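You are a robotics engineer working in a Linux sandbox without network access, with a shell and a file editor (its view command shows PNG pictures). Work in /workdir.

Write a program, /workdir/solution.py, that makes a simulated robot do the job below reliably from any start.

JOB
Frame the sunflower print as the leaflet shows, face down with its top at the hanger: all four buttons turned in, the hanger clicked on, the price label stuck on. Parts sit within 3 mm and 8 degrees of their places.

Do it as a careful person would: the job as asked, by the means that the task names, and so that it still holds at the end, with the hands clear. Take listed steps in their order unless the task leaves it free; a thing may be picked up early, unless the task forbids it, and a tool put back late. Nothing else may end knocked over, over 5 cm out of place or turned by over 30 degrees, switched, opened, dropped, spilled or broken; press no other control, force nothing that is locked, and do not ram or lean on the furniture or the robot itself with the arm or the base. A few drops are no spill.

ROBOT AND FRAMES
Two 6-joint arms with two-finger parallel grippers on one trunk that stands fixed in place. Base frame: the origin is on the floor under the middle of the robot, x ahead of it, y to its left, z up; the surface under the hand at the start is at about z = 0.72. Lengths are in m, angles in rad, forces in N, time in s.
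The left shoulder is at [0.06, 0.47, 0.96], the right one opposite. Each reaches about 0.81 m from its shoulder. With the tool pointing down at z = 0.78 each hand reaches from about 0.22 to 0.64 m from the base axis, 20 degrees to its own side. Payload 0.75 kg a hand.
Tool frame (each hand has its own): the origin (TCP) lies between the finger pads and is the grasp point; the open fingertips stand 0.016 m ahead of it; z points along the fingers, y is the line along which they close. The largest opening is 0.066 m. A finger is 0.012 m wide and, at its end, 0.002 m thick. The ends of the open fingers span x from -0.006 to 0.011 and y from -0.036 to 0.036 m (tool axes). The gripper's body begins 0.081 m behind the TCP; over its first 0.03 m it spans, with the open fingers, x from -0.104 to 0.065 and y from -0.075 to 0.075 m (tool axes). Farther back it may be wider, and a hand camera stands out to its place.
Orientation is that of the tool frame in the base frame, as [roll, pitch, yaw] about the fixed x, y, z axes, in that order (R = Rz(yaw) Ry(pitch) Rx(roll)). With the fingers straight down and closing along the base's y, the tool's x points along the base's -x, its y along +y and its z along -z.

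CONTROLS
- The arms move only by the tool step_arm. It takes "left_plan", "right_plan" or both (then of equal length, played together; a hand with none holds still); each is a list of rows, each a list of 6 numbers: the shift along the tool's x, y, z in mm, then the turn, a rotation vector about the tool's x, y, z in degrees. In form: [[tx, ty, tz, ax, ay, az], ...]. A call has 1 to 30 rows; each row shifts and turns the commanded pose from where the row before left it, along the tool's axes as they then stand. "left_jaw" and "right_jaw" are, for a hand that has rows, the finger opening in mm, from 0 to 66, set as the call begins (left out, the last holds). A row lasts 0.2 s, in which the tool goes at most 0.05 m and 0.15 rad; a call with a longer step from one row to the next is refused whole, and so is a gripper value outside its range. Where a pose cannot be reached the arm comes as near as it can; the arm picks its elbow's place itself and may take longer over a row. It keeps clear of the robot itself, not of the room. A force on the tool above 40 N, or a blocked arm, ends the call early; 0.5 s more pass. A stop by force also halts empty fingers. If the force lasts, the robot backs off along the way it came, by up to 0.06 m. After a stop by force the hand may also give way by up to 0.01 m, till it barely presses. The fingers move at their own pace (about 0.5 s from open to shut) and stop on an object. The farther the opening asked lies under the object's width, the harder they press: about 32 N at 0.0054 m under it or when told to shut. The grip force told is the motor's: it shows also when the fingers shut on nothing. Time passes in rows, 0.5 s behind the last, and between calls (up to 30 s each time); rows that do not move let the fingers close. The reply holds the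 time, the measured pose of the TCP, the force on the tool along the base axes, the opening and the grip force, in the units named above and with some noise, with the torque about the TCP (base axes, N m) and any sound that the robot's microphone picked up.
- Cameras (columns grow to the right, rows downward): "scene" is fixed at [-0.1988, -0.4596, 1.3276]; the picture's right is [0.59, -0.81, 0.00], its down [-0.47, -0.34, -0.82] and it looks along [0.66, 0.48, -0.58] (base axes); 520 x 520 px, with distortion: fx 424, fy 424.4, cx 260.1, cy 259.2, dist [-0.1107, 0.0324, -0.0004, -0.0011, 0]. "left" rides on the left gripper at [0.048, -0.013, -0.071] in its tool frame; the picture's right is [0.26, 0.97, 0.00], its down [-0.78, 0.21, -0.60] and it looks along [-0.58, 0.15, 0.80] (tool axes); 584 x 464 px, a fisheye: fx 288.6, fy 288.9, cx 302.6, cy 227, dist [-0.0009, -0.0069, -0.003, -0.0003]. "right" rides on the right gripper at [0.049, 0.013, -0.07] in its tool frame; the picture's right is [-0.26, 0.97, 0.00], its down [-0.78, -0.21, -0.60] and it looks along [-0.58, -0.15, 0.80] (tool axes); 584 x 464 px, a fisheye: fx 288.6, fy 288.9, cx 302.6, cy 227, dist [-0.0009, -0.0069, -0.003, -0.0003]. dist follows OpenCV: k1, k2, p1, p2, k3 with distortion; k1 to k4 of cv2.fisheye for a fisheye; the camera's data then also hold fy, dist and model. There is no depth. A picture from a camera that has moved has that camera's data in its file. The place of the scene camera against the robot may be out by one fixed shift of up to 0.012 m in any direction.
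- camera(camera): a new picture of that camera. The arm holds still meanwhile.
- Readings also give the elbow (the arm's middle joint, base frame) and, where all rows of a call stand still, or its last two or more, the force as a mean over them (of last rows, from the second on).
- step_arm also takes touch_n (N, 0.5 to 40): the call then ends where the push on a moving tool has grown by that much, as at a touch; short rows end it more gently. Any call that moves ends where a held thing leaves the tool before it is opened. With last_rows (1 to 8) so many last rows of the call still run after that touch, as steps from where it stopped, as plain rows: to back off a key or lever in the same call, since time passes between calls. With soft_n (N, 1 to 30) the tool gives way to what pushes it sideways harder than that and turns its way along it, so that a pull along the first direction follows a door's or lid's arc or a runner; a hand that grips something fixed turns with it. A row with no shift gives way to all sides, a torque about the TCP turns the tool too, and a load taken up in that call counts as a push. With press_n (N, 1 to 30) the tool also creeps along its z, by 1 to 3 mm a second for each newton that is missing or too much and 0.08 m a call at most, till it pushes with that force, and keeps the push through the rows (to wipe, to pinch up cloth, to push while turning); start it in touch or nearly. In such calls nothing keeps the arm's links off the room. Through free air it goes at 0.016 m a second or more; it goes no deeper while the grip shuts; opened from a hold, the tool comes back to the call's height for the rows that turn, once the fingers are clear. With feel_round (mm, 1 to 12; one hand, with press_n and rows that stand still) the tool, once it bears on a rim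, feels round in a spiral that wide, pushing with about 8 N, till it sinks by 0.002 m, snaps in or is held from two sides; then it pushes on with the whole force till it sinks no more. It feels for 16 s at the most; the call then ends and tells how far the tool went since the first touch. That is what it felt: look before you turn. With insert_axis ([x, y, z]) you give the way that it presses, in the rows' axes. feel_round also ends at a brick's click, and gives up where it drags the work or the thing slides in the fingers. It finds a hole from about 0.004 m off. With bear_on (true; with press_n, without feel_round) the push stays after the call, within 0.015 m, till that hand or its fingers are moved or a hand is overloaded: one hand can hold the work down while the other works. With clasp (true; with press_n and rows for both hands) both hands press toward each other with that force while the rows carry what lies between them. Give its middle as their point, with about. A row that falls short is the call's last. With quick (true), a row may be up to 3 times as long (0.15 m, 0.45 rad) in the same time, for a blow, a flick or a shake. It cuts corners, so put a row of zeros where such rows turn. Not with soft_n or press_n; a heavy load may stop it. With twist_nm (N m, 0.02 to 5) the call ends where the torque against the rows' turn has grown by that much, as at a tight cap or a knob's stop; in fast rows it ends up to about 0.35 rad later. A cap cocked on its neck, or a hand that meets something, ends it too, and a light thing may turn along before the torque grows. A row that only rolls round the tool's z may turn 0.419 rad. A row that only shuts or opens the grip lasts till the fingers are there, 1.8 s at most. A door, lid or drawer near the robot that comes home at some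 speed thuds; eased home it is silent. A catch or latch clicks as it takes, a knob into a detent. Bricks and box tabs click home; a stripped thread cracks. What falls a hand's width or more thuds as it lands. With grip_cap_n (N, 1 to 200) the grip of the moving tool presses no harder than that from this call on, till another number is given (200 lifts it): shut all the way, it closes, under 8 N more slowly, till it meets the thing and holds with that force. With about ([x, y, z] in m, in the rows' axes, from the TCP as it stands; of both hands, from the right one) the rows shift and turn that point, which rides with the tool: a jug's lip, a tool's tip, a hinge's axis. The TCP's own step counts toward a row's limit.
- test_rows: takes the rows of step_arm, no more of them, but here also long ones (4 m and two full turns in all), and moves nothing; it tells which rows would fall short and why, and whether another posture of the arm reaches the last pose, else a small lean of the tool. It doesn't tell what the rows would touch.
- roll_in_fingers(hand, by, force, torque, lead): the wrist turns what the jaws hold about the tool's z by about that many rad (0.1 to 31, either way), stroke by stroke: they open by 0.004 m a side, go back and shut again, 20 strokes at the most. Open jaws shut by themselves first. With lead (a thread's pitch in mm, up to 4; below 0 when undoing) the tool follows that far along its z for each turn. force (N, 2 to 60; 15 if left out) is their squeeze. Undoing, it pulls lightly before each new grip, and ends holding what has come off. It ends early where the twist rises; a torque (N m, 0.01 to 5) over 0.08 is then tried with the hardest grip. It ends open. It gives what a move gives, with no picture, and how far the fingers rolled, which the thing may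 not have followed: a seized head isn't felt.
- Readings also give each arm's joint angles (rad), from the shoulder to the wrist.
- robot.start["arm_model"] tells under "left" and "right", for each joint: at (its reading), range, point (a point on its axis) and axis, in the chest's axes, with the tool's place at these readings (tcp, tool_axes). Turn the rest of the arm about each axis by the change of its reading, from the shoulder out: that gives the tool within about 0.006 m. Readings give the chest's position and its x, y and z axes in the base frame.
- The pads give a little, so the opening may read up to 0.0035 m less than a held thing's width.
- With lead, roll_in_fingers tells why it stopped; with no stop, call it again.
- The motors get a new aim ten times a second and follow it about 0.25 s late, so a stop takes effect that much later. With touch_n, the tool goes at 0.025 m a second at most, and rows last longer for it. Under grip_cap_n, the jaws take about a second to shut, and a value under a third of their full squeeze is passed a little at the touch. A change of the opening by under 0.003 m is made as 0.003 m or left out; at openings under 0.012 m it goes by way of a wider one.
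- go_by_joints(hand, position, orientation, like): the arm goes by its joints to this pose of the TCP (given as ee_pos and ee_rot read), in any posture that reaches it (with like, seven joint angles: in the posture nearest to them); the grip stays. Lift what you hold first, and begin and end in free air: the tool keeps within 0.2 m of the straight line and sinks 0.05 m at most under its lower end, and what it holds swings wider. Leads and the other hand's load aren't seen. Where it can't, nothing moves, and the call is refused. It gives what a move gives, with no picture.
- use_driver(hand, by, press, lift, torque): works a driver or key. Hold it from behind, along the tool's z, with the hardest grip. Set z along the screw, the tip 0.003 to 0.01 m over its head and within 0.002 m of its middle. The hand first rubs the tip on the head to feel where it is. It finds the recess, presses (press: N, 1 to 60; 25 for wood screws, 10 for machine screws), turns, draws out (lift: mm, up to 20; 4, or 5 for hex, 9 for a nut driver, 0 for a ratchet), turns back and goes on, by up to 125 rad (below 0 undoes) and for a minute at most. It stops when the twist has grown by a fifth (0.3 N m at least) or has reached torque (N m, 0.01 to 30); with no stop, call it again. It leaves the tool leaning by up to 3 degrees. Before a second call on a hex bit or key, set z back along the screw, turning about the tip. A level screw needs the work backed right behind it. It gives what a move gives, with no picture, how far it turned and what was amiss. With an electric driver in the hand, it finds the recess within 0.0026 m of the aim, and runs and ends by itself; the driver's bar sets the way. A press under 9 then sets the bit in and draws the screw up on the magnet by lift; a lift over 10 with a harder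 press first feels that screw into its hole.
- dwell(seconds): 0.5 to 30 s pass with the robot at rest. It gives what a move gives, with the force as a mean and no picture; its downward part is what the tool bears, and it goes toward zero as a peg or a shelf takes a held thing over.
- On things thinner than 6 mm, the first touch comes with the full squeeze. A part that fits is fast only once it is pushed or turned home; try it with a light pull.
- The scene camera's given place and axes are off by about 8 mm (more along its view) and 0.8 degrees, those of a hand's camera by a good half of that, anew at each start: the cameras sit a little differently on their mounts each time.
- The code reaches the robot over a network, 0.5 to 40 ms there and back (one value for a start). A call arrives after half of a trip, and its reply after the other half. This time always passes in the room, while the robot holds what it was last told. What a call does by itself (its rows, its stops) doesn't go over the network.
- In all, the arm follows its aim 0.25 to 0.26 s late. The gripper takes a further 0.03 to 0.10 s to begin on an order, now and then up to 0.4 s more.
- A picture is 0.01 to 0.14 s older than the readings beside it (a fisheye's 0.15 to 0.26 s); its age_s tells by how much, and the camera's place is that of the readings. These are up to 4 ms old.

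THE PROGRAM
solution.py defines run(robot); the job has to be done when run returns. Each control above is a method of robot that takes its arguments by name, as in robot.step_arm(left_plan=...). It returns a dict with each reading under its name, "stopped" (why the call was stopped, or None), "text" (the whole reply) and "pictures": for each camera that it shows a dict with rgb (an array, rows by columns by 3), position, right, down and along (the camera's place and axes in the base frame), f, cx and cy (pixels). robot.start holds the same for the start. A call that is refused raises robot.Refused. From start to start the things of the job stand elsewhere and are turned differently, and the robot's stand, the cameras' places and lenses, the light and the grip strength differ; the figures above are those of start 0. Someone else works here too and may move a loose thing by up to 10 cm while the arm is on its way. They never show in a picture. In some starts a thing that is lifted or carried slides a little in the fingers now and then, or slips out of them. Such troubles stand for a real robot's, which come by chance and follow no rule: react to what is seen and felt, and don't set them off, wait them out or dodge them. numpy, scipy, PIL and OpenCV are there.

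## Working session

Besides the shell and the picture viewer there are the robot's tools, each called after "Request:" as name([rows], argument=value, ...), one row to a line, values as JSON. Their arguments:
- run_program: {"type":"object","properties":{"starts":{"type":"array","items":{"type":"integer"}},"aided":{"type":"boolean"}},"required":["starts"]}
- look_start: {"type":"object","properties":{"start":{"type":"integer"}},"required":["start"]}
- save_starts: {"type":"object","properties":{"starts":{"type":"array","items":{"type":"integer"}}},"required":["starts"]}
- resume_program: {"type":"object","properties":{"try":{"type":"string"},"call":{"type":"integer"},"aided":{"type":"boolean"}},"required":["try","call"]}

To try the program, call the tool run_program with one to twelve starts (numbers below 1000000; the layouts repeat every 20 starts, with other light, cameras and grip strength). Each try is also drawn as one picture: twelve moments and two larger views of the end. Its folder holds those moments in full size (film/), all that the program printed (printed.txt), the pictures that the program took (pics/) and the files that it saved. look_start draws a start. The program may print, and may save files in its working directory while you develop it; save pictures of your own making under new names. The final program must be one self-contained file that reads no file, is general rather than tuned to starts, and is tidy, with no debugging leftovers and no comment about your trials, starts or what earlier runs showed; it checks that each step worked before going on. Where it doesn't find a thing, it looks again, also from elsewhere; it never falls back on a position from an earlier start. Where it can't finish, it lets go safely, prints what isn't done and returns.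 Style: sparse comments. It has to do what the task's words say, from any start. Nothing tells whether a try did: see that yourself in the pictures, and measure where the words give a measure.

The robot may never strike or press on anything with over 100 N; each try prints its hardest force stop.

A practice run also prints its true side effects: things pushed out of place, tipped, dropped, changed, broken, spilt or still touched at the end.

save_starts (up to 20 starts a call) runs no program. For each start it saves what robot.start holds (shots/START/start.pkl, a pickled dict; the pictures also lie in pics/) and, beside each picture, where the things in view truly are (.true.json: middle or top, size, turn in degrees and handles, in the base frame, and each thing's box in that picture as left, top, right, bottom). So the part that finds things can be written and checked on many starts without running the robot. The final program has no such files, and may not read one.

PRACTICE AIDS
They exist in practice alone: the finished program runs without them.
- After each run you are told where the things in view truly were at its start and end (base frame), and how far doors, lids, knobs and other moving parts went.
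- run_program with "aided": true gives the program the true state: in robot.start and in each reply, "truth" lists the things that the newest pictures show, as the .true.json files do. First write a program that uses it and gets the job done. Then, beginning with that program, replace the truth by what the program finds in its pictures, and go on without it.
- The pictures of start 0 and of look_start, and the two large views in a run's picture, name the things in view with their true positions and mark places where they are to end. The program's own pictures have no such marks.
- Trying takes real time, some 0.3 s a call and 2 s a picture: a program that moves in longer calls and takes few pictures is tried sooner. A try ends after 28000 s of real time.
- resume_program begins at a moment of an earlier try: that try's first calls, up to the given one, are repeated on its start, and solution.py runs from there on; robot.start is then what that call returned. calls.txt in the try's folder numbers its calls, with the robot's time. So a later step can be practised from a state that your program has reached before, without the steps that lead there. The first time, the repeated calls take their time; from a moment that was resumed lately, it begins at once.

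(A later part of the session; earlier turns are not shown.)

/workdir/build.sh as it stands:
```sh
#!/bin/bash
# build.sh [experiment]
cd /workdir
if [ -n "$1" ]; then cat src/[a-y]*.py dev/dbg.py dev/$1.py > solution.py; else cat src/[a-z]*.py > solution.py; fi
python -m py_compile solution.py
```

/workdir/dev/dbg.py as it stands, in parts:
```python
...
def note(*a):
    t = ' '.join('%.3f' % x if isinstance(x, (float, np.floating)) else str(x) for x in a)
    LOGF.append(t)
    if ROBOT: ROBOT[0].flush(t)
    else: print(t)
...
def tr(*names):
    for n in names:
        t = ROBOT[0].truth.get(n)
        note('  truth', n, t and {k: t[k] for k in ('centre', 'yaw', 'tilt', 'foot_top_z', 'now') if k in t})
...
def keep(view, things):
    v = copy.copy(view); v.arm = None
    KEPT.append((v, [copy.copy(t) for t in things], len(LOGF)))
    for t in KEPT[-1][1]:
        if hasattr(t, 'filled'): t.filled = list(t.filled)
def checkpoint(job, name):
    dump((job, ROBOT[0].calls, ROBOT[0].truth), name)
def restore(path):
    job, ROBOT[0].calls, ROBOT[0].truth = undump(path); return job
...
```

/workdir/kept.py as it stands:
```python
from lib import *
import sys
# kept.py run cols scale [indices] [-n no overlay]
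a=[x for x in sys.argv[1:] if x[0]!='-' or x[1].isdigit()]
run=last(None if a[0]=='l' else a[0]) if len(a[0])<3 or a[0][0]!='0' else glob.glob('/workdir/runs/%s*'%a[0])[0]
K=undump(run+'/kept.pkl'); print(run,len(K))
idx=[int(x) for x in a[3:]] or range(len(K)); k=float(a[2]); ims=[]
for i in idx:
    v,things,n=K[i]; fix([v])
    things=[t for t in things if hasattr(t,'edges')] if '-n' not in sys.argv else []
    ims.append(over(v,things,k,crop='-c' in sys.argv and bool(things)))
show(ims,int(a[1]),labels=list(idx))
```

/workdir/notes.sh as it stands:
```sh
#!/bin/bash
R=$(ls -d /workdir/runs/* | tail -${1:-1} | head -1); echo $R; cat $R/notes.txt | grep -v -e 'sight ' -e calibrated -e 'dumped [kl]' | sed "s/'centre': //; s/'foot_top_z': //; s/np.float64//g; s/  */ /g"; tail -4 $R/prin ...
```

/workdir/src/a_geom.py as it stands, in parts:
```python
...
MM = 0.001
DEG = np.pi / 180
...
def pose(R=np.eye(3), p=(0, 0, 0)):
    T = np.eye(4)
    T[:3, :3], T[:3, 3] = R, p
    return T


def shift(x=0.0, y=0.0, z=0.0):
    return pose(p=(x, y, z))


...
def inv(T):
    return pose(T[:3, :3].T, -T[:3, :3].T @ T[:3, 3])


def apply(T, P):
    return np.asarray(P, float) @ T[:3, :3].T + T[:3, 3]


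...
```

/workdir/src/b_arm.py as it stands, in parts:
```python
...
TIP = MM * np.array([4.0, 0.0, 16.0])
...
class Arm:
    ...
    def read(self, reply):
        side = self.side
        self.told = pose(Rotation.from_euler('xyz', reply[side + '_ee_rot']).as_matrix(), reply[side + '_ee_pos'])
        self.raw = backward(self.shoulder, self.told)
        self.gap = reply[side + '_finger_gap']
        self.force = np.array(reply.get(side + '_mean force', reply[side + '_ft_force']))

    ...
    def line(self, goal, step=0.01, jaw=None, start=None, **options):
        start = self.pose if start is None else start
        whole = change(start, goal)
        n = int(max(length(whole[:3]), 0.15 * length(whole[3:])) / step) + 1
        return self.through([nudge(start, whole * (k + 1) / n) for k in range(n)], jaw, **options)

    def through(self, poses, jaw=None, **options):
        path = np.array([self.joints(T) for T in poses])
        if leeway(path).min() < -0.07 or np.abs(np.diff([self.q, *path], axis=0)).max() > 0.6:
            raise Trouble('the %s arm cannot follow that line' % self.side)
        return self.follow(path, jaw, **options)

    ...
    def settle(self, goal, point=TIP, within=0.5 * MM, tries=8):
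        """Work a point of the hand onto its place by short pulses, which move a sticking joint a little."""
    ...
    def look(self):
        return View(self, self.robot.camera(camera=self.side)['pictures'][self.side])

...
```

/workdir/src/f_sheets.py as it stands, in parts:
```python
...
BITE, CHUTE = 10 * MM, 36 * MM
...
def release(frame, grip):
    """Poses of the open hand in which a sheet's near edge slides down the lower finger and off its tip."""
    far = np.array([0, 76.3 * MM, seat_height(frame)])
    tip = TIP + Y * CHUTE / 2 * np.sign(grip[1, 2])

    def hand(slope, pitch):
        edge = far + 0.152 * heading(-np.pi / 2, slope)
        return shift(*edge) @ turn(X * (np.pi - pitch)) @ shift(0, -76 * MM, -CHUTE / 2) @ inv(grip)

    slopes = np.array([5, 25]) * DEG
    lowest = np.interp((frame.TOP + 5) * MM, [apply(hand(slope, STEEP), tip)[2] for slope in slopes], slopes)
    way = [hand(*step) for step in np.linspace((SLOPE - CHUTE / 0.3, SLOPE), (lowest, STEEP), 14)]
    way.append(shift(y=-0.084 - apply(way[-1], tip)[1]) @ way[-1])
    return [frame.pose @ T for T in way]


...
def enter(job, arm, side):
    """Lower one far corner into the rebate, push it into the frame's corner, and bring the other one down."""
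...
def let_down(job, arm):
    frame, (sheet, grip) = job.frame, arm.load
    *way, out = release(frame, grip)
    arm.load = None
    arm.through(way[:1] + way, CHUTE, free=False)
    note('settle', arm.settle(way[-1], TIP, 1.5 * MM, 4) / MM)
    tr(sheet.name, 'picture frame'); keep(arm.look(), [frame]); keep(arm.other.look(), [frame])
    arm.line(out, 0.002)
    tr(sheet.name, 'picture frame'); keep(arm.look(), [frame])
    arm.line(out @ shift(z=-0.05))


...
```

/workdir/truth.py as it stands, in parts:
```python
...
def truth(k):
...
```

```bash
cd /workdir && ./notes.sh
```

```text
/workdir/runs/016_start7
[61 146s] find glass pane 0.966 0.929 [0.5001 0.3033 0.8013] -84.137
[61 146s] plan [((-5.4), 0.0, 'left'), ((-0.1), 3.75, 'left'), ((-1.5), 3.75, 'left'), ((0.0), 3.75, 'left'), ((-1.4), 4.0, 'left')]
[63 153s] above 0.709
[68 158s] at 0.848
[69 159s] gap 1.600 [-0.5756 -0.9449 -0.1647 -3.6495 3.3087 -3.288 ]
[70 161s] gap 1.600
[71 161s] truth glass pane {[0.494, 0.304, 0.838], 'yaw': -84.0, 'tilt': 89, [0.762, 0.914]}
[76 178s] watch [0.74 0.99] [-0.1 1. 0.7 0.5 1.4 2.4] corners [[-55.8, 75.2, 38.3], [46.2, 74.8, 38.1]] frame [419.6 -2. 720. ] -89.700
[76 178s] dumped hover0
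[80 182s] settle 0.596
[82 182s] watch [0.75 0.95] [-0.6 -0. 0.8 -4.4 -5.2 -1.6] corners [[-47.4, 70.1, 17.9], [54.1, 70.5, 28.2]] frame [419.5 -1.5 719.8] -89.770
[86 187s] settle 0.384
[88 187s] watch [0.75 0.92] [-0.2 -0.2 -0. -0.9 -6.9 -2.8] corners [[-47.5, 70.5, 10.9], [54.1, 70.2, 20.2]] frame [419.2 -1.6 719.9] -89.694
[91 190s] watch [0.82 0.97] [ 0.8 -0.1 0.2 -0.7 1.6 -3. ] corners [[-52.1, 74.7, 6.8], [49.9, 75.1, 6.0]] frame [426.8 0.6 719.7] -89.707
[91 190s] truth glass pane {[0.434, 0.003, 0.766], 'yaw': -89.0, 'tilt': 30, [0.727, 0.806]}
[91 190s] truth picture frame {[0.424, 0.003, 0.728], 'yaw': -89.0, 'tilt': 0, [0.72, 0.736]}
[94 196s] settle 1.388
[94 196s] truth glass pane {[0.427, 0.004, 0.743], 'yaw': -89.0, 'tilt': 13, [0.725, 0.761]}
[94 196s] truth picture frame {[0.425, 0.003, 0.728], 'yaw': -89.0, 'tilt': 0, [0.72, 0.736]}
[97 200s] truth glass pane {[0.412, 0.003, 0.738], 'yaw': -90.0, 'tilt': 9, [0.725, 0.752]}
[97 200s] truth picture frame {[0.425, 0.003, 0.728], 'yaw': -89.0, 'tilt': 0, [0.72, 0.736]}
[100 202s] truth glass pane {[0.412, 0.003, 0.738], 'yaw': -90.0, 'tilt': 8, [0.725, 0.751]}
[100 202s] truth picture frame {[0.425, 0.003, 0.728], 'yaw': -89.0, 'tilt': 0, [0.72, 0.736]}
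[104 218s] find window mat 0.733 0.523 [ 0.5378 -0.2543 0.8041] -96.868
[106 221s] find window mat 0.848 0.896 [ 0.5224 -0.3364 0.8002] -114.149
[106 221s] plan [((-5.4), 0.0, 'right'), ((-0.0), 3.75, 'right'), ((-1.4), 3.75, 'right'), ((0.4), 3.75, 'right'), ((-1.4), 4.0, 'right')]
[112 231s] above 0.466
[118 237s] at 1.338
[119 238s] gap 0.000 [-0.5423 0.8541 0.6826 -1.0402 -4.9337 -1.7636]
[120 240s] gap 0.000
[121 240s] truth window mat {[0.522, -0.336, 0.836], 'yaw': -114.0, 'tilt': 89, [0.759, 0.912]}
[126 256s] watch [0.74 0.95] [ 0.3 3.5 -1.2 13.6 11.2 8.5] corners [[-50.4, 73.0, 43.5], [51.6, 73.1, 46.7]] frame [427.1 1.4 720.1] -89.706
[126 256s] dumped hover1
[128 260s] settle 1.055
[130 260s] watch [0.72 0.92] [ 0.3 0.1 0.7 16.2 -7.3 -3.2] corners [[-54.8, 69.9, 32.0], [46.4, 70.2, 19.2]] frame [427.4 0.7 719. ] -89.774
[132 262s] settle 0.398
[134 262s] watch [0.68 0.93] [ 0.2 0.1 0.1 3.3 -4.3 -3.3] corners [[-53.4, 70.4, 21.0], [47.8, 69.6, 8.1]] frame [427.4 1.5 719.6] -89.670
[137 266s] watch [0.82 0.97] [-1. 7.7 2.4 -1. -5.5 3.8] corners [[-50.9, 76.4, 3.5], [51.1, 76.5, 5.7]] frame [423.5 -0.4 723.6] -89.634
[137 266s] truth window mat {[0.439, -0.001, 0.765], 'yaw': -89.0, 'tilt': 31, [0.725, 0.805]}
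[137 266s] truth picture frame {[0.429, 0.0, 0.728], 'yaw': -89.0, 'tilt': 0, [0.72, 0.736]}
[140 272s] settle 1.336
[140 272s] truth window mat {[0.432, 0.002, 0.75], 'yaw': -90.0, 'tilt': 16, [0.725, 0.776]}
[140 272s] truth picture frame {[0.429, 0.0, 0.728], 'yaw': -89.0, 'tilt': 0, [0.72, 0.736]}
[143 277s] truth window mat {[0.426, -0.001, 0.739], 'yaw': -91.0, 'tilt': 8, [0.725, 0.753]}
[143 277s] truth picture frame {[0.429, 0.0, 0.728], 'yaw': -89.0, 'tilt': 0, [0.72, 0.736]}
[146 279s] truth window mat {[0.426, -0.001, 0.739], 'yaw': -91.0, 'tilt': 9, [0.725, 0.753]}
[146 279s] truth picture frame {[0.429, 0.0, 0.728], 'yaw': -89.0, 'tilt': 0, [0.72, 0.736]}
[150 295s] find sunflower print 0.836 0.746 [0.6475 0.3109 0.7971] -111.542
[150 295s] plan [((3.1), 8.0, 'left'), ((8.6), 11.75, 'left'), ((6.9), 11.75, 'left'), ((8.2), 11.75, 'left'), ((7.1), 12.0, 'left')]
[156 307s] above 1.453
[161 312s] at 0.633
[162 314s] gap 0.800 [-0.7305 0.2681 0.2779 0.4425 0.6925 -0.5626]
[163 316s] gap 0.800
[164 316s] truth sunflower print {[0.628, 0.316, 0.838], 'yaw': -111.0, 'tilt': 84, [0.762, 0.914]}
[169 334s] watch [0.57 1. ] [ 1.3 -11.6 -1.6 10.1 -0.7 -11.8] corners [[-52.6, 77.5, 44.7], [49.3, 79.2, 40.2]] frame [432.2 -1.5 720.1] -89.743
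[169 334s] dumped hover2
[176 342s] settle 0.941
[178 342s] watch [0.48 0.81] [-0.1 -5.7 0.6 4.6 -7.3 17.4] corners [[-45.6, 73.1, 18.1], [55.9, 71.7, 28.4]] frame [434. -1.7 719.2] -90.106
[187 351s] settle 1.113
[189 351s] watch [0.49 0.81] [ -0.8 -2.4 0. 5.2 -15.5 0.2] corners [[-47.3, 72.1, 5.8], [54.2, 70.7, 16.1]] frame [433.8 -1.4 721.4] -89.999
[192 355s] watch [0.48 0.76] [ -0.3 0.1 -0. -8.1 -0.2 -13.6] corners [[-58.0, 80.9, 9.6], [44.0, 82.6, 9.5]] frame [433.6 -1.5 721.3] -90.094
[192 355s] truth sunflower print {[0.429, 0.003, 0.78], 'yaw': -88.0, 'tilt': 31, [0.74, 0.821]}
[192 355s] truth picture frame {[0.429, 0.0, 0.728], 'yaw': -89.0, 'tilt': 0, [0.72, 0.736]}
[197 362s] settle 7.316
[197 362s] truth sunflower print {[0.432, 0.002, 0.748], 'yaw': -85.0, 'tilt': 8, [0.736, 0.759]}
[197 362s] truth picture frame {[0.429, 0.0, 0.728], 'yaw': -89.0, 'tilt': 0, [0.72, 0.736]}
[200 365s] truth sunflower print {[0.431, 0.003, 0.745], 'yaw': -87.0, 'tilt': 5, [0.736, 0.754]}
[200 365s] truth picture frame {[0.429, 0.0, 0.728], 'yaw': -89.0, 'tilt': 0, [0.72, 0.736]}
[203 367s] truth sunflower print {[0.431, 0.005, 0.745], 'yaw': -88.0, 'tilt': 6, [0.736, 0.754]}
[203 367s] truth picture frame {[0.429, 0.0, 0.728], 'yaw': -89.0, 'tilt': 0, [0.72, 0.736]}
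[207 385s] find backing board 1.000 0.974 [ 0.7348 -0.3126 0.8023] -100.094
[207 385s] plan [((16.0), 19.75, 'right'), ((16.1), 19.75, 'right'), ((16.2), 20.0, 'right'), ((20.0), 23.75, 'right'), ((20.1), 23.75, 'right')]
[216 398s] above 1.047
[220 404s] at 1.471
[221 405s] gap 2.000 [ 1.14 -0.5271 0.492 2.8216 -0.8991 0.0732]
[222 408s] gap 2.000
[223 408s] truth backing board {[0.698, -0.304, 0.836], 'yaw': -100.0, 'tilt': 74, [0.762, 0.91]}
[228 426s] watch [0.62 0.84] [ -2. -3. -0.8 -2.2 -26.1 2.6] corners [[-48.0, 76.8, 48.9], [53.9, 74.8, 45.4]] frame [433.9 0.1 718.4] -89.579
[228 426s] dumped hover3
[235 434s] settle 0.785
[237 434s] watch [0.64 0.76] [-1.4 -2.4 1.1 -4.7 7.9 4.5] corners [[-52.1, 68.4, 27.4], [49.6, 68.5, 19.4]] frame [436.2 3.4 716.3] -89.661
[246 443s] settle 0.730
[248 443s] watch [0.64 0.86] [ 0.8 -0.6 -3.1 39.9 -12.7 -2.3] corners [[-56.0, 75.3, 23.5], [45.7, 74.9, 15.6]] frame [435.4 1. 716.9] -89.446
[251 446s] watch [0.62 0.86] [ 1.4 5.9 0.7 0.5 -12.4 7.2] corners [[-51.4, 75.3, 13.9], [50.6, 76.1, 13.5]] frame [431.2 -0.6 717.9] -89.728
[251 446s] truth backing board {[0.438, -0.002, 0.771], 'yaw': -88.0, 'tilt': 30, [0.731, 0.81]}
[251 446s] truth picture frame {[0.429, 0.0, 0.728], 'yaw': -89.0, 'tilt': 0, [0.72, 0.736]}
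[256 454s] settle 13.299
[256 454s] truth backing board {[0.438, 0.004, 0.755], 'yaw': -89.0, 'tilt': 11, [0.736, 0.774]}
[256 454s] truth picture frame {[0.429, 0.0, 0.728], 'yaw': -89.0, 'tilt': 0, [0.72, 0.736]}
[259 458s] truth backing board {[0.428, 0.004, 0.749], 'yaw': -90.0, 'tilt': 7, [0.739, 0.758]}
[259 458s] truth picture frame {[0.429, 0.0, 0.728], 'yaw': -89.0, 'tilt': 0, [0.72, 0.736]}
[262 460s] truth backing board {[0.421, 0.003, 0.749], 'yaw': -89.0, 'tilt': 7, [0.74, 0.758]}
[262 460s] truth picture frame {[0.429, 0.0, 0.728], 'yaw': -89.0, 'tilt': 0, [0.72, 0.736]}
[264 471s] dumped filled
```

```bash
cd /workdir && python kept.py l 3 1 11 12 13 14 26 27 28 29 30 -n
```

```text
/workdir/runs/016_start7 63
```

View /workdir/v/a.png

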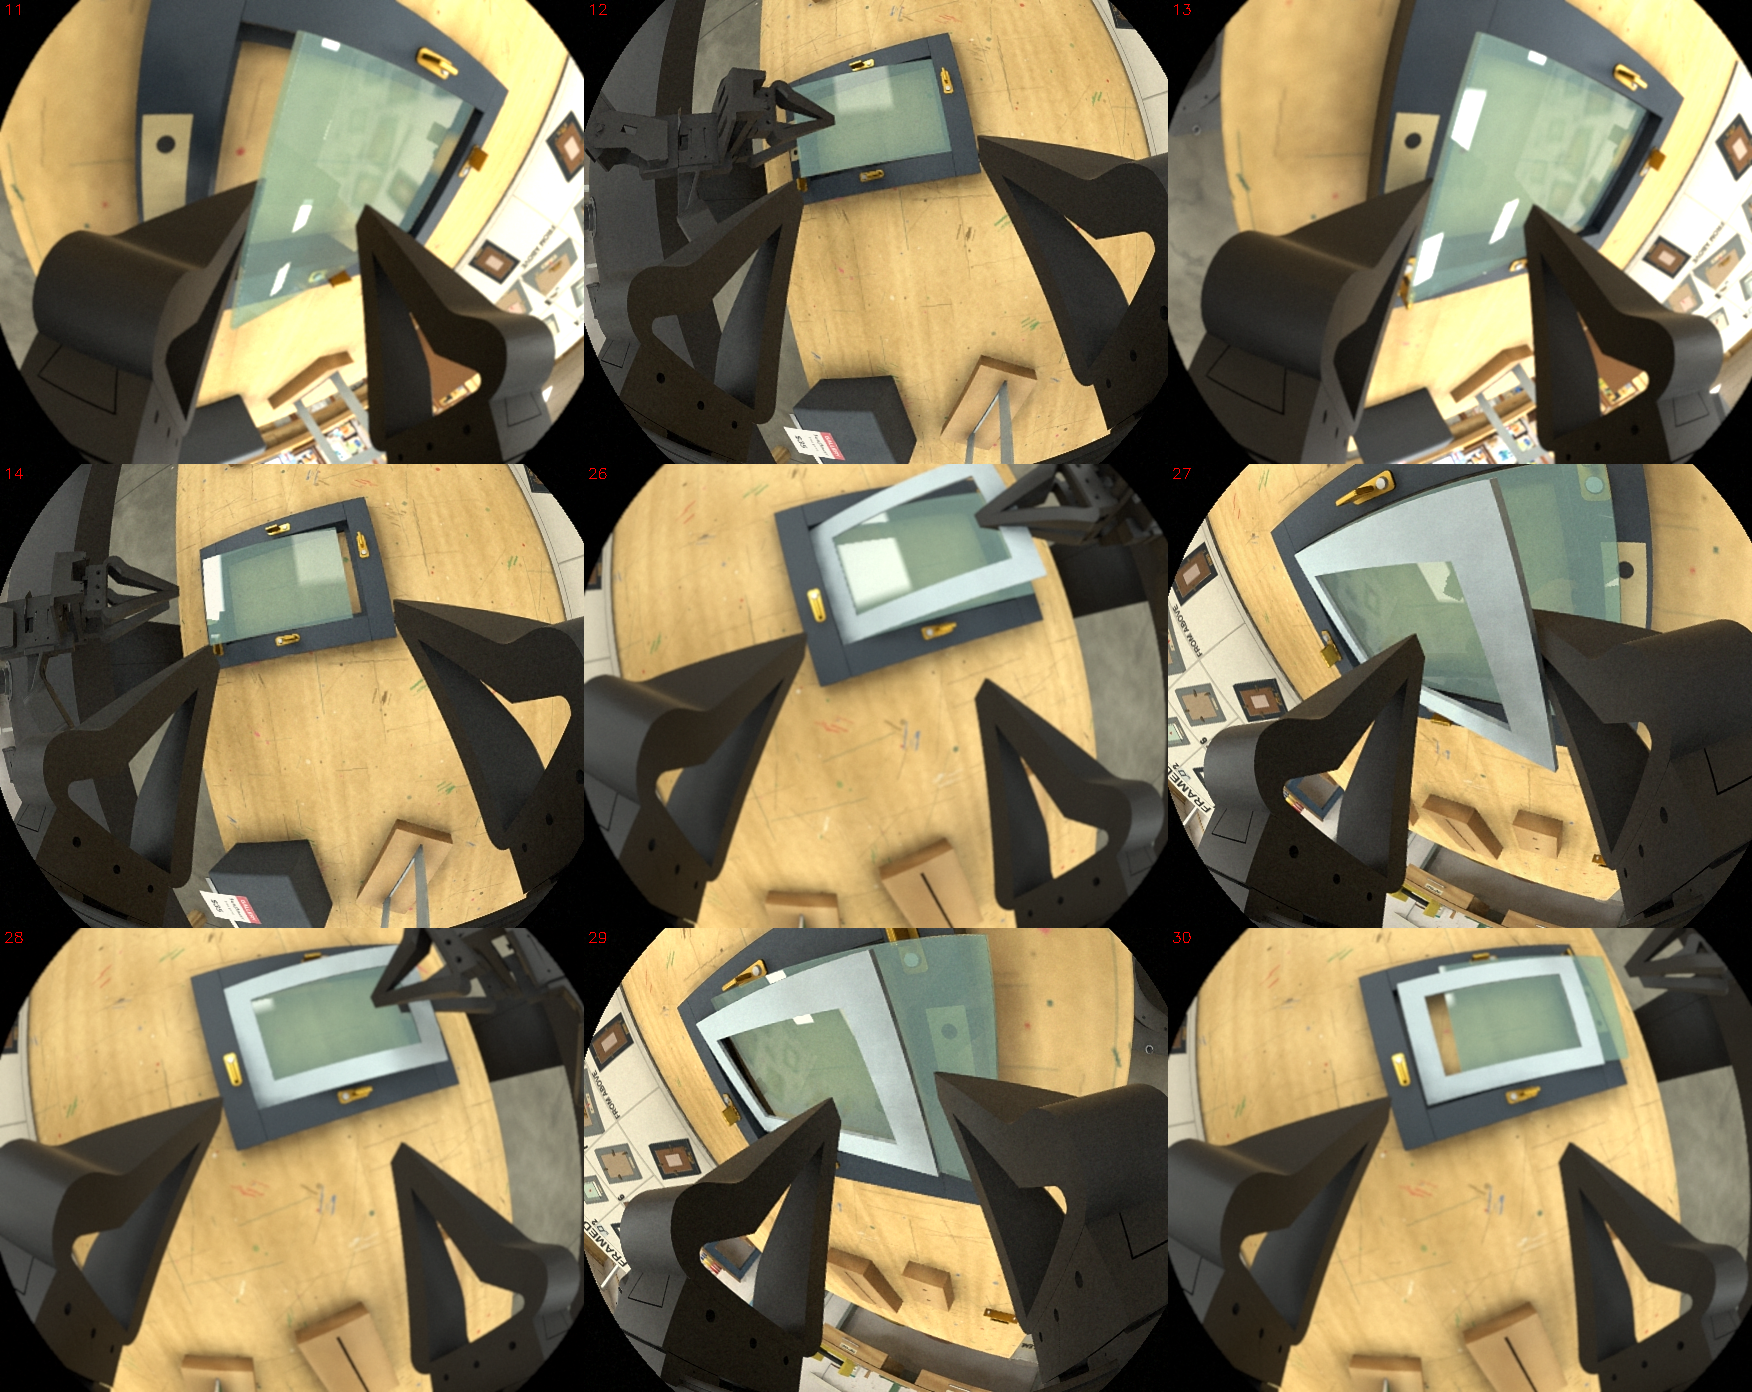

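```bash
cd /workdir && cat > dev/s7.py <<'E'
@experiment
def run(robot):
    job = restore('/workdir/runs/016_start7/hover0.pkl')
    arm = job.left; frame = job.frame
    enter(job, arm, -1)
    checkpoint(job, 'in')
    sheet, grip = arm.load
    *way, out = release(frame, grip)
    arm.load = None
    def state():
        v = arm.look(); keep(v, [frame]); t = robot.truth['glass pane']; f = robot.truth['picture frame']
        tip = apply(inv(frame.pose) @ arm.pose, TIP + Y * CHUTE / 2 * np.sign(grip[1, 2])) / MM
        y = (t['centre'][0] - f['centre'][0]) / MM - 76 * np.cos(t['tilt'] * DEG); z = t['foot_top_z'][1] / MM - 722
        note('tip', tip.round(1), 'edge %.0f %.0f' % (y, z), 'L %.1f' % np.hypot(tip[1] - y, tip[2] - z), f['centre'])
    arm.through(way[:1] * 3, CHUTE, free=False); state()
    arm.through(way[1:7], free=False); state()
    arm.through(way[7:], free=False); state()
    for k in range(1, 11):
        arm.line(shift(*frame.pose[:3, 1] * -0.0025 * k) @ way[-1], 0.002); state()
E
./build.sh s7
```

```text
(no output)
```

Request:
resume_program(try="runs/016_start7", call=76, aided=true)

```text
start 7: the program ran to its end; ended at 206 s after 37 calls; force stops 0; side effects: none; picture: runs/017_start7/film.png
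truly, at the start (base frame, m): picture frame middle [0.476, 0.002, 0.728], turned -82.0 degrees; glass pane middle [0.496, 0.304, 0.802], turned -83.0 degrees; window mat middle [0.516, -0.334, 0.802], turned -114.0 degrees; sunflower print middle [0.634, 0.315, 0.802], turned -107.0 degrees; backing board middle [0.732, -0.311, 0.802], turned -99.0 degrees; price label middle [0.31, -0.364, 0.795], turned -81.0 degrees; picture hanger middle [0.311, 0.279, 0.725], turned -180.0 degrees; left turn button middle [0.47, 0.062, 0.741], turned to 0.0 degrees (shut 0.0, open 90.0); hanger block middle [0.39, 0.24, 0.729], turned -90.0 degrees; top turn button middle [0.398, -0.061, 0.741], turned to 0.0 degrees (shut 0.0, open 90.0); bottom turn button middle [0.558, 0.033, 0.741], turned to 0.0 degrees (shut 0.0, open 90.0); right turn button middle [0.482, -0.058, 0.741], turned to 0.0 degrees (shut 0.0, open 90.0); label feeder middle [0.355, -0.357, 0.757], turned -81.0 degrees; sheet holder middle [0.497, 0.304, 0.731], turned -83.0 degrees; sheet holder middle [0.515, -0.333, 0.731], turned -114.0 degrees; sheet holder middle [0.635, 0.314, 0.731], turned -107.0 degrees
truly, at the end (base frame, m): picture frame middle [0.424, 0.002, 0.728], turned -90.0 degrees; glass pane middle [0.413, 0.003, 0.738], turned -90.0 degrees; window mat middle [0.516, -0.334, 0.802], turned -114.0 degrees; sunflower print middle [0.634, 0.315, 0.802], turned -107.0 degrees; backing board middle [0.732, -0.311, 0.802], turned -99.0 degrees; price label middle [0.31, -0.364, 0.795], turned -81.0 degrees; picture hanger middle [0.311, 0.279, 0.725], turned -180.0 degrees; top turn button middle [0.338, -0.049, 0.741], turned to -0.0 degrees (shut 0.0, open 90.0); right turn button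 middle [0.422, -0.058, 0.741], turned to 0.0 degrees (shut 0.0, open 90.0); left turn button middle [0.426, 0.063, 0.741], turned to 0.0 degrees (shut 0.0, open 90.0); bottom turn button middle [0.51, 0.022, 0.741], turned to 0.0 degrees (shut 0.0, open 90.0); hanger block middle [0.39, 0.24, 0.729], turned -90.0 degrees; sheet holder middle [0.515, -0.333, 0.731], turned -114.0 degrees; label feeder middle [0.355, -0.357, 0.757], turned -81.0 degrees; sheet holder middle [0.496, 0.305, 0.731], turned -84.0 degrees; framing leaflet middle [0.816, -0.01, 0.853], turned -88.0 degrees
truly, parts that move: left turn button turns from 0 (shut) to 90 (open) degrees: 0 at the start, 0 to 0 on the way, 0 at the end; top turn button turns from 0 (shut) to 90 (open) degrees: 0 at the start, 0 to 0 on the way, -0 at the end; bottom turn button turns from 0 (shut) to 90 (open) degrees: 0 at the start, 0 to 0 on the way, 0 at the end; right turn button turns from 0 (shut) to 90 (open) degrees: 0 at the start, 0 to 0 on the way, 0 at the end
```

```bash
cd /workdir && ./notes.sh
```

```text
/workdir/runs/017_start7
[77 180s] settle 0.809
[79 180s] watch [0.75 0.97] [-0.1 -0.2 0.2 -5.2 -6.8 -3.4] corners [[-48.0, 69.0, 18.8], [53.6, 69.2, 27.7]] frame [419.9 -2.6 720.4] -89.619
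[82 183s] settle 0.760
[84 183s] watch [0.77 0.89] [-0.4 -0.4 0.1 -0.1 3.8 0.4] corners [[-46.4, 70.4, 10.4], [54.8, 71.7, 22.6]] frame [419.6 -1.4 720. ] -89.978
[87 187s] watch [0.81 0.89] [ 0.5 0.2 -0.1 2.5 0.1 -0.6] corners [[-51.7, 74.9, 7.4], [50.3, 75.5, 6.3]] frame [426.5 0.5 719.7] -90.291
[87 187s] dumped in
[89 188s] tip [ 2.3 -38.4 55.4] edge -63 67 L 27.6 [0.424, 0.002, 0.728]
[91 190s] tip [ 1.9 -45.9 40.8] edge -67 57 L 26.9 [0.424, 0.002, 0.728]
[93 193s] tip [ 0.9 -55.9 23.6] edge -71 44 L 25.6 [0.424, 0.002, 0.728]
[95 194s] tip [ -0.1 -57.3 22.8] edge -72 42 L 24.0 [0.424, 0.002, 0.728]
[97 196s] tip [ -0.1 -61.2 20. ] edge -73 35 L 18.8 [0.424, 0.002, 0.728]
[99 197s] tip [ 1.4 -64.8 22.1] edge -74 33 L 14.0 [0.424, 0.002, 0.728]
[101 198s] tip [ 0.5 -67.3 21.2] edge -74 30 L 11.1 [0.424, 0.002, 0.728]
[103 200s] tip [ -0.3 -68.8 22.7] edge -75 30 L 9.6 [0.424, 0.002, 0.728]
[105 201s] tip [ -0.2 -70.8 20.6] edge -76 28 L 9.1 [0.424, 0.002, 0.728]
[107 202s] tip [ 0.3 -73.5 21. ] edge -79 28 L 9.0 [0.424, 0.002, 0.728]
[109 204s] tip [ 1.1 -77. 23.6] edge -83 31 L 9.4 [0.424, 0.002, 0.728]
[111 205s] tip [ 0.1 -78.3 22.2] edge -84 30 L 9.7 [0.424, 0.002, 0.728]
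[113 206s] tip [ -0.2 -82.4 21.7] edge -86 29 L 8.2 [0.424, 0.002, 0.728]
```

```bash
cd /workdir && cat > dev/s7.py <<'E'
@experiment
def run(robot):
    job = restore('/workdir/runs/017_start7/in.pkl')
    arm = job.left; frame = job.frame
    sheet, grip = arm.load
    *way, out = release(frame, grip)
    arm.load = None
    def state():
        v = arm.look(); keep(v, [frame]); t = robot.truth['glass pane']; f = robot.truth['picture frame']
        tip = apply(inv(frame.pose) @ arm.pose, TIP + Y * CHUTE / 2 * np.sign(grip[1, 2])) / MM
        y = (t['centre'][0] - f['centre'][0]) / MM - 76 * np.cos(t['tilt'] * DEG); z = t['foot_top_z'][1] / MM - 722
        note('tip', tip.round(1), 'edge %.0f %.0f' % (y, z), 'L %.1f' % np.hypot(tip[1] - y, tip[2] - z), f['centre'], t['centre'], t['yaw'])
    arm.through(way[:1] + way, CHUTE, free=False); state()
    for k in range(1, 9):
        arm.line(frame.pose @ shift(-0.0055 * k, -0.0032 * k) @ inv(frame.pose) @ way[-1], 0.002); state()
E
./build.sh s7
```

```text
(no output)
```

Request:
resume_program(try="runs/017_start7", call=87, aided=true)

```text
start 7: the program ran to its end; ended at 205 s after 18 calls; force stops 0; side effects: none; picture: runs/018_start7/film.png
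truly, at the start (base frame, m): picture frame middle [0.476, 0.002, 0.728], turned -82.0 degrees; glass pane middle [0.496, 0.304, 0.802], turned -83.0 degrees; window mat middle [0.516, -0.334, 0.802], turned -114.0 degrees; sunflower print middle [0.634, 0.315, 0.802], turned -107.0 degrees; backing board middle [0.732, -0.311, 0.802], turned -99.0 degrees; price label middle [0.31, -0.364, 0.795], turned -81.0 degrees; picture hanger middle [0.311, 0.279, 0.725], turned -180.0 degrees; left turn button middle [0.47, 0.062, 0.741], turned to 0.0 degrees (shut 0.0, open 90.0); hanger block middle [0.39, 0.24, 0.729], turned -90.0 degrees; top turn button middle [0.398, -0.061, 0.741], turned to 0.0 degrees (shut 0.0, open 90.0); bottom turn button middle [0.558, 0.033, 0.741], turned to 0.0 degrees (shut 0.0, open 90.0); right turn button middle [0.482, -0.058, 0.741], turned to 0.0 degrees (shut 0.0, open 90.0); label feeder middle [0.355, -0.357, 0.757], turned -81.0 degrees; sheet holder middle [0.497, 0.304, 0.731], turned -83.0 degrees; sheet holder middle [0.515, -0.333, 0.731], turned -114.0 degrees; sheet holder middle [0.635, 0.314, 0.731], turned -107.0 degrees
truly, at the end (base frame, m): picture frame middle [0.426, 0.005, 0.728], turned -91.0 degrees; glass pane middle [0.426, 0.005, 0.726], turned -92.0 degrees; window mat middle [0.516, -0.334, 0.802], turned -114.0 degrees; sunflower print middle [0.634, 0.315, 0.802], turned -107.0 degrees; backing board middle [0.732, -0.311, 0.802], turned -99.0 degrees; price label middle [0.31, -0.364, 0.795], turned -81.0 degrees; picture hanger middle [0.311, 0.279, 0.725], turned -180.0 degrees; left turn button middle [0.429, 0.065, 0.741], turned to 0.0 degrees (shut 0.0, open 90.0); top turn button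 middle [0.339, -0.046, 0.741], turned to 0.0 degrees (shut 0.0, open 90.0); right turn button middle [0.423, -0.056, 0.741], turned to 0.0 degrees (shut 0.0, open 90.0); bottom turn button middle [0.512, 0.023, 0.741], turned to 0.0 degrees (shut 0.0, open 90.0); hanger block middle [0.39, 0.24, 0.729], turned -90.0 degrees; sheet holder middle [0.496, 0.305, 0.731], turned -84.0 degrees; sheet holder middle [0.515, -0.333, 0.731], turned -114.0 degrees; label feeder middle [0.355, -0.357, 0.757], turned -81.0 degrees; framing leaflet middle [0.816, -0.01, 0.853], turned -88.0 degrees
truly, parts that move: left turn button turns from 0 (shut) to 90 (open) degrees: 0 at the start, 0 to 0 on the way, 0 at the end; top turn button turns from 0 (shut) to 90 (open) degrees: 0 at the start, 0 to 0 on the way, 0 at the end; bottom turn button turns from 0 (shut) to 90 (open) degrees: 0 at the start, 0 to 0 on the way, 0 at the end; right turn button turns from 0 (shut) to 90 (open) degrees: 0 at the start, 0 to 0 on the way, 0 at the end
```

```bash
cd /workdir && ./notes.sh
```

```text
/workdir/runs/018_start7
[89 191s] tip [ 1.8 -55.4 22.5] edge -72 43 L 26.2 [0.424, 0.002, 0.728] [0.426, 0.003, 0.745] -90.000
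[91 193s] tip [ -3.4 -58.5 24.3] edge -72 42 L 22.1 [0.424, 0.002, 0.728] [0.426, 0.004, 0.745] -91.000
[93 195s] tip [ -9.7 -62.3 23.7] edge -74 38 L 18.7 [0.425, 0.003, 0.728] [0.425, 0.004, 0.742] -92.000
[95 196s] tip [-16.5 -65. 23.7] edge -74 33 L 12.7 [0.425, 0.004, 0.728] [0.426, 0.005, 0.74] -92.000
[97 198s] tip [-21.8 -68.7 21.9] edge -75 27 L 8.3 [0.426, 0.004, 0.728] [0.426, 0.005, 0.737] -92.000
[99 200s] tip [-28.6 -73.2 19.7] edge -76 5 L 15.0 [0.426, 0.005, 0.728] [0.426, 0.005, 0.726] -92.000
[101 201s] tip [-32.4 -75.9 22. ] edge -76 5 L 17.0 [0.426, 0.005, 0.728] [0.426, 0.005, 0.726] -92.000
[103 203s] tip [-36.4 -79. 22.9] edge -76 5 L 18.1 [0.426, 0.005, 0.728] [0.426, 0.005, 0.726] -92.000
[105 205s] tip [-42.9 -81.6 22.9] edge -76 5 L 18.7 [0.426, 0.005, 0.728] [0.426, 0.005, 0.726] -92.000
```

```bash
cd /workdir && python - <<'E'
s=open('src/f_sheets.py').read()
s=s.replace("    way.append(shift(y=-0.084 - apply(way[-1], tip)[1]) @ way[-1])\n","    x, y, _ = apply(way[-1], tip)\n    way.append(shift(-0.042 - x, -0.082 - y) @ way[-1])\n")
s=s.replace("""    note('settle', arm.settle(way[-1], TIP, 1.5 * MM, 4) / MM)
    tr(sheet.name, 'picture frame'); keep(arm.look(), [frame]); keep(arm.other.look(), [frame])
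    arm.line(out, 0.002)
    tr(sheet.name, 'picture frame'); keep(arm.look(), [frame])
""","""    arm.line(out, 0.003)
""")
open('src/f_sheets.py','w').write(s)
E
./build.sh s6; python kept.py 016 3 1 15 16 31 32 33 35 47 49 50
```

```text
/workdir/runs/016_start7 63
```

View /workdir/v/a.png

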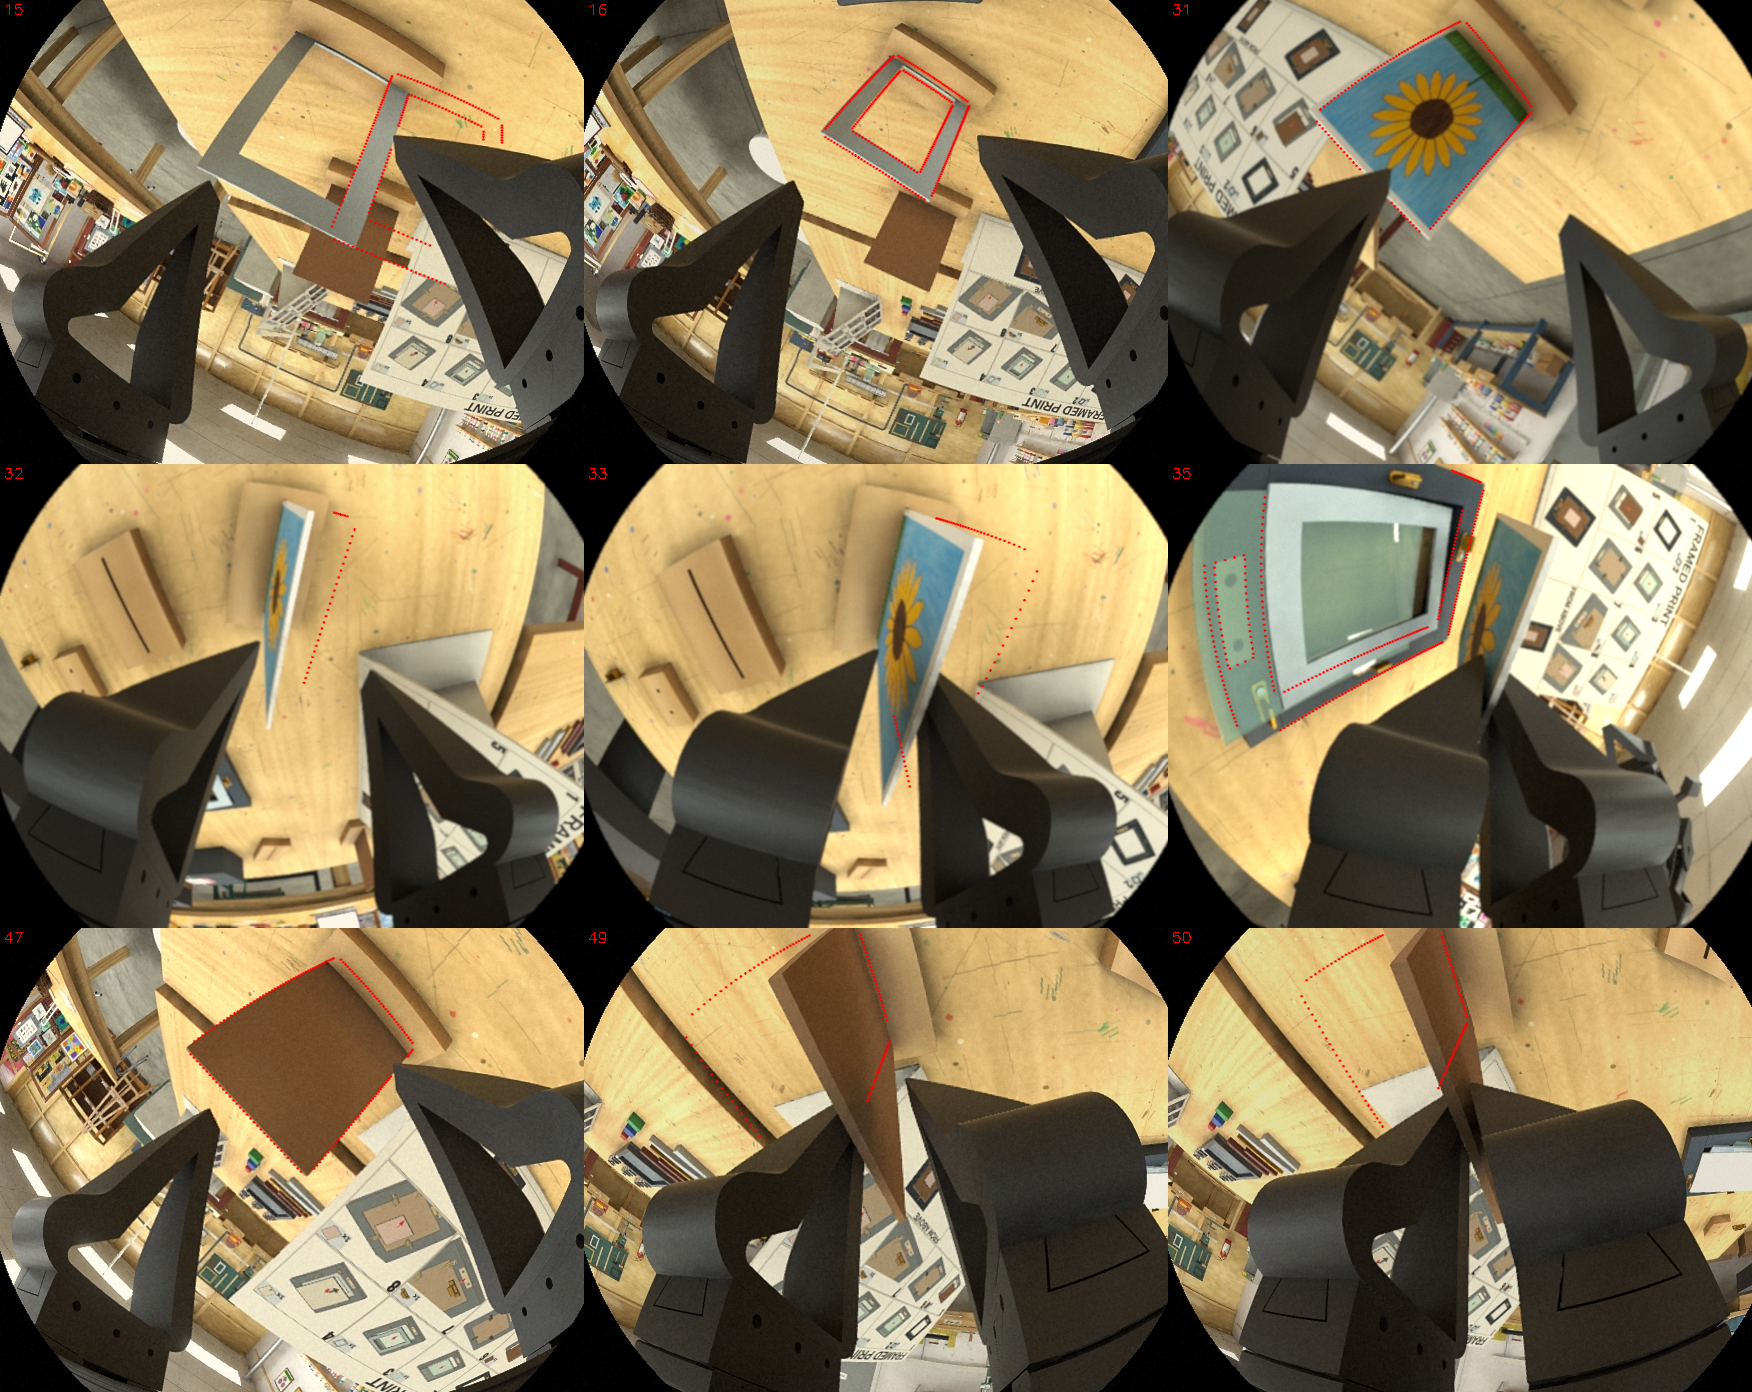

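Request:
resume_program(try="runs/013_start7", call=59, aided=true)

```text
start 7: the program ran to its end; ended at 449 s after 168 calls; force stops 0; side effects: none; picture: runs/019_start7/film.png
truly, at the start (base frame, m): picture frame middle [0.476, 0.002, 0.728], turned -82.0 degrees; glass pane middle [0.496, 0.304, 0.802], turned -83.0 degrees; window mat middle [0.516, -0.334, 0.802], turned -114.0 degrees; sunflower print middle [0.634, 0.315, 0.802], turned -107.0 degrees; backing board middle [0.732, -0.311, 0.802], turned -99.0 degrees; price label middle [0.31, -0.364, 0.795], turned -81.0 degrees; picture hanger middle [0.311, 0.279, 0.725], turned -180.0 degrees; left turn button middle [0.47, 0.062, 0.741], turned to 0.0 degrees (shut 0.0, open 90.0); hanger block middle [0.39, 0.24, 0.729], turned -90.0 degrees; top turn button middle [0.398, -0.061, 0.741], turned to 0.0 degrees (shut 0.0, open 90.0); bottom turn button middle [0.558, 0.033, 0.741], turned to 0.0 degrees (shut 0.0, open 90.0); right turn button middle [0.482, -0.058, 0.741], turned to 0.0 degrees (shut 0.0, open 90.0); label feeder middle [0.355, -0.357, 0.757], turned -81.0 degrees; sheet holder middle [0.497, 0.304, 0.731], turned -83.0 degrees; sheet holder middle [0.515, -0.333, 0.731], turned -114.0 degrees; sheet holder middle [0.635, 0.314, 0.731], turned -107.0 degrees
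truly, at the end (base frame, m): picture frame middle [0.438, 0.002, 0.728], turned -90.0 degrees; window mat middle [0.438, 0.002, 0.729], turned -90.0 degrees; sunflower print middle [0.436, 0.002, 0.734], turned -90.0 degrees; backing board middle [0.438, 0.003, 0.736], turned -91.0 degrees; price label middle [0.31, -0.364, 0.795], turned -81.0 degrees; picture hanger middle [0.311, 0.279, 0.725], turned -180.0 degrees; label feeder middle [0.355, -0.357, 0.757], turned -81.0 degrees; hanger block middle [0.39, 0.24, 0.729], turned -90.0 degrees; sheet holder middle [0.496, 0.305, 0.731], turned -84.0 degrees; sheet holder middle [0.514, -0.334, 0.731], turned -114.0 degrees; top turn button middle [0.352, -0.05, 0.741], turned to 0.0 degrees (shut 0.0, open 90.0); left turn button middle [0.44, 0.063, 0.741], turned to 0.0 degrees (shut 0.0, open 90.0); right turn button middle [0.436, -0.058, 0.741], turned to 0.0 degrees (shut 0.0, open 90.0); sheet holder middle [0.643, 0.295, 0.731], turned -89.0 degrees
truly, parts that move: left turn button turns from 0 (shut) to 90 (open) degrees: 0 at the start, 0 to 0 on the way, 0 at the end; top turn button turns from 0 (shut) to 90 (open) degrees: 0 at the start, 0 to 0 on the way, 0 at the end; bottom turn button turns from 0 (shut) to 90 (open) degrees: 0 at the start, 0 to 0 on the way, 0 at the end; right turn button turns from 0 (shut) to 90 (open) degrees: 0 at the start, 0 to 0 on the way, 0 at the end
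```

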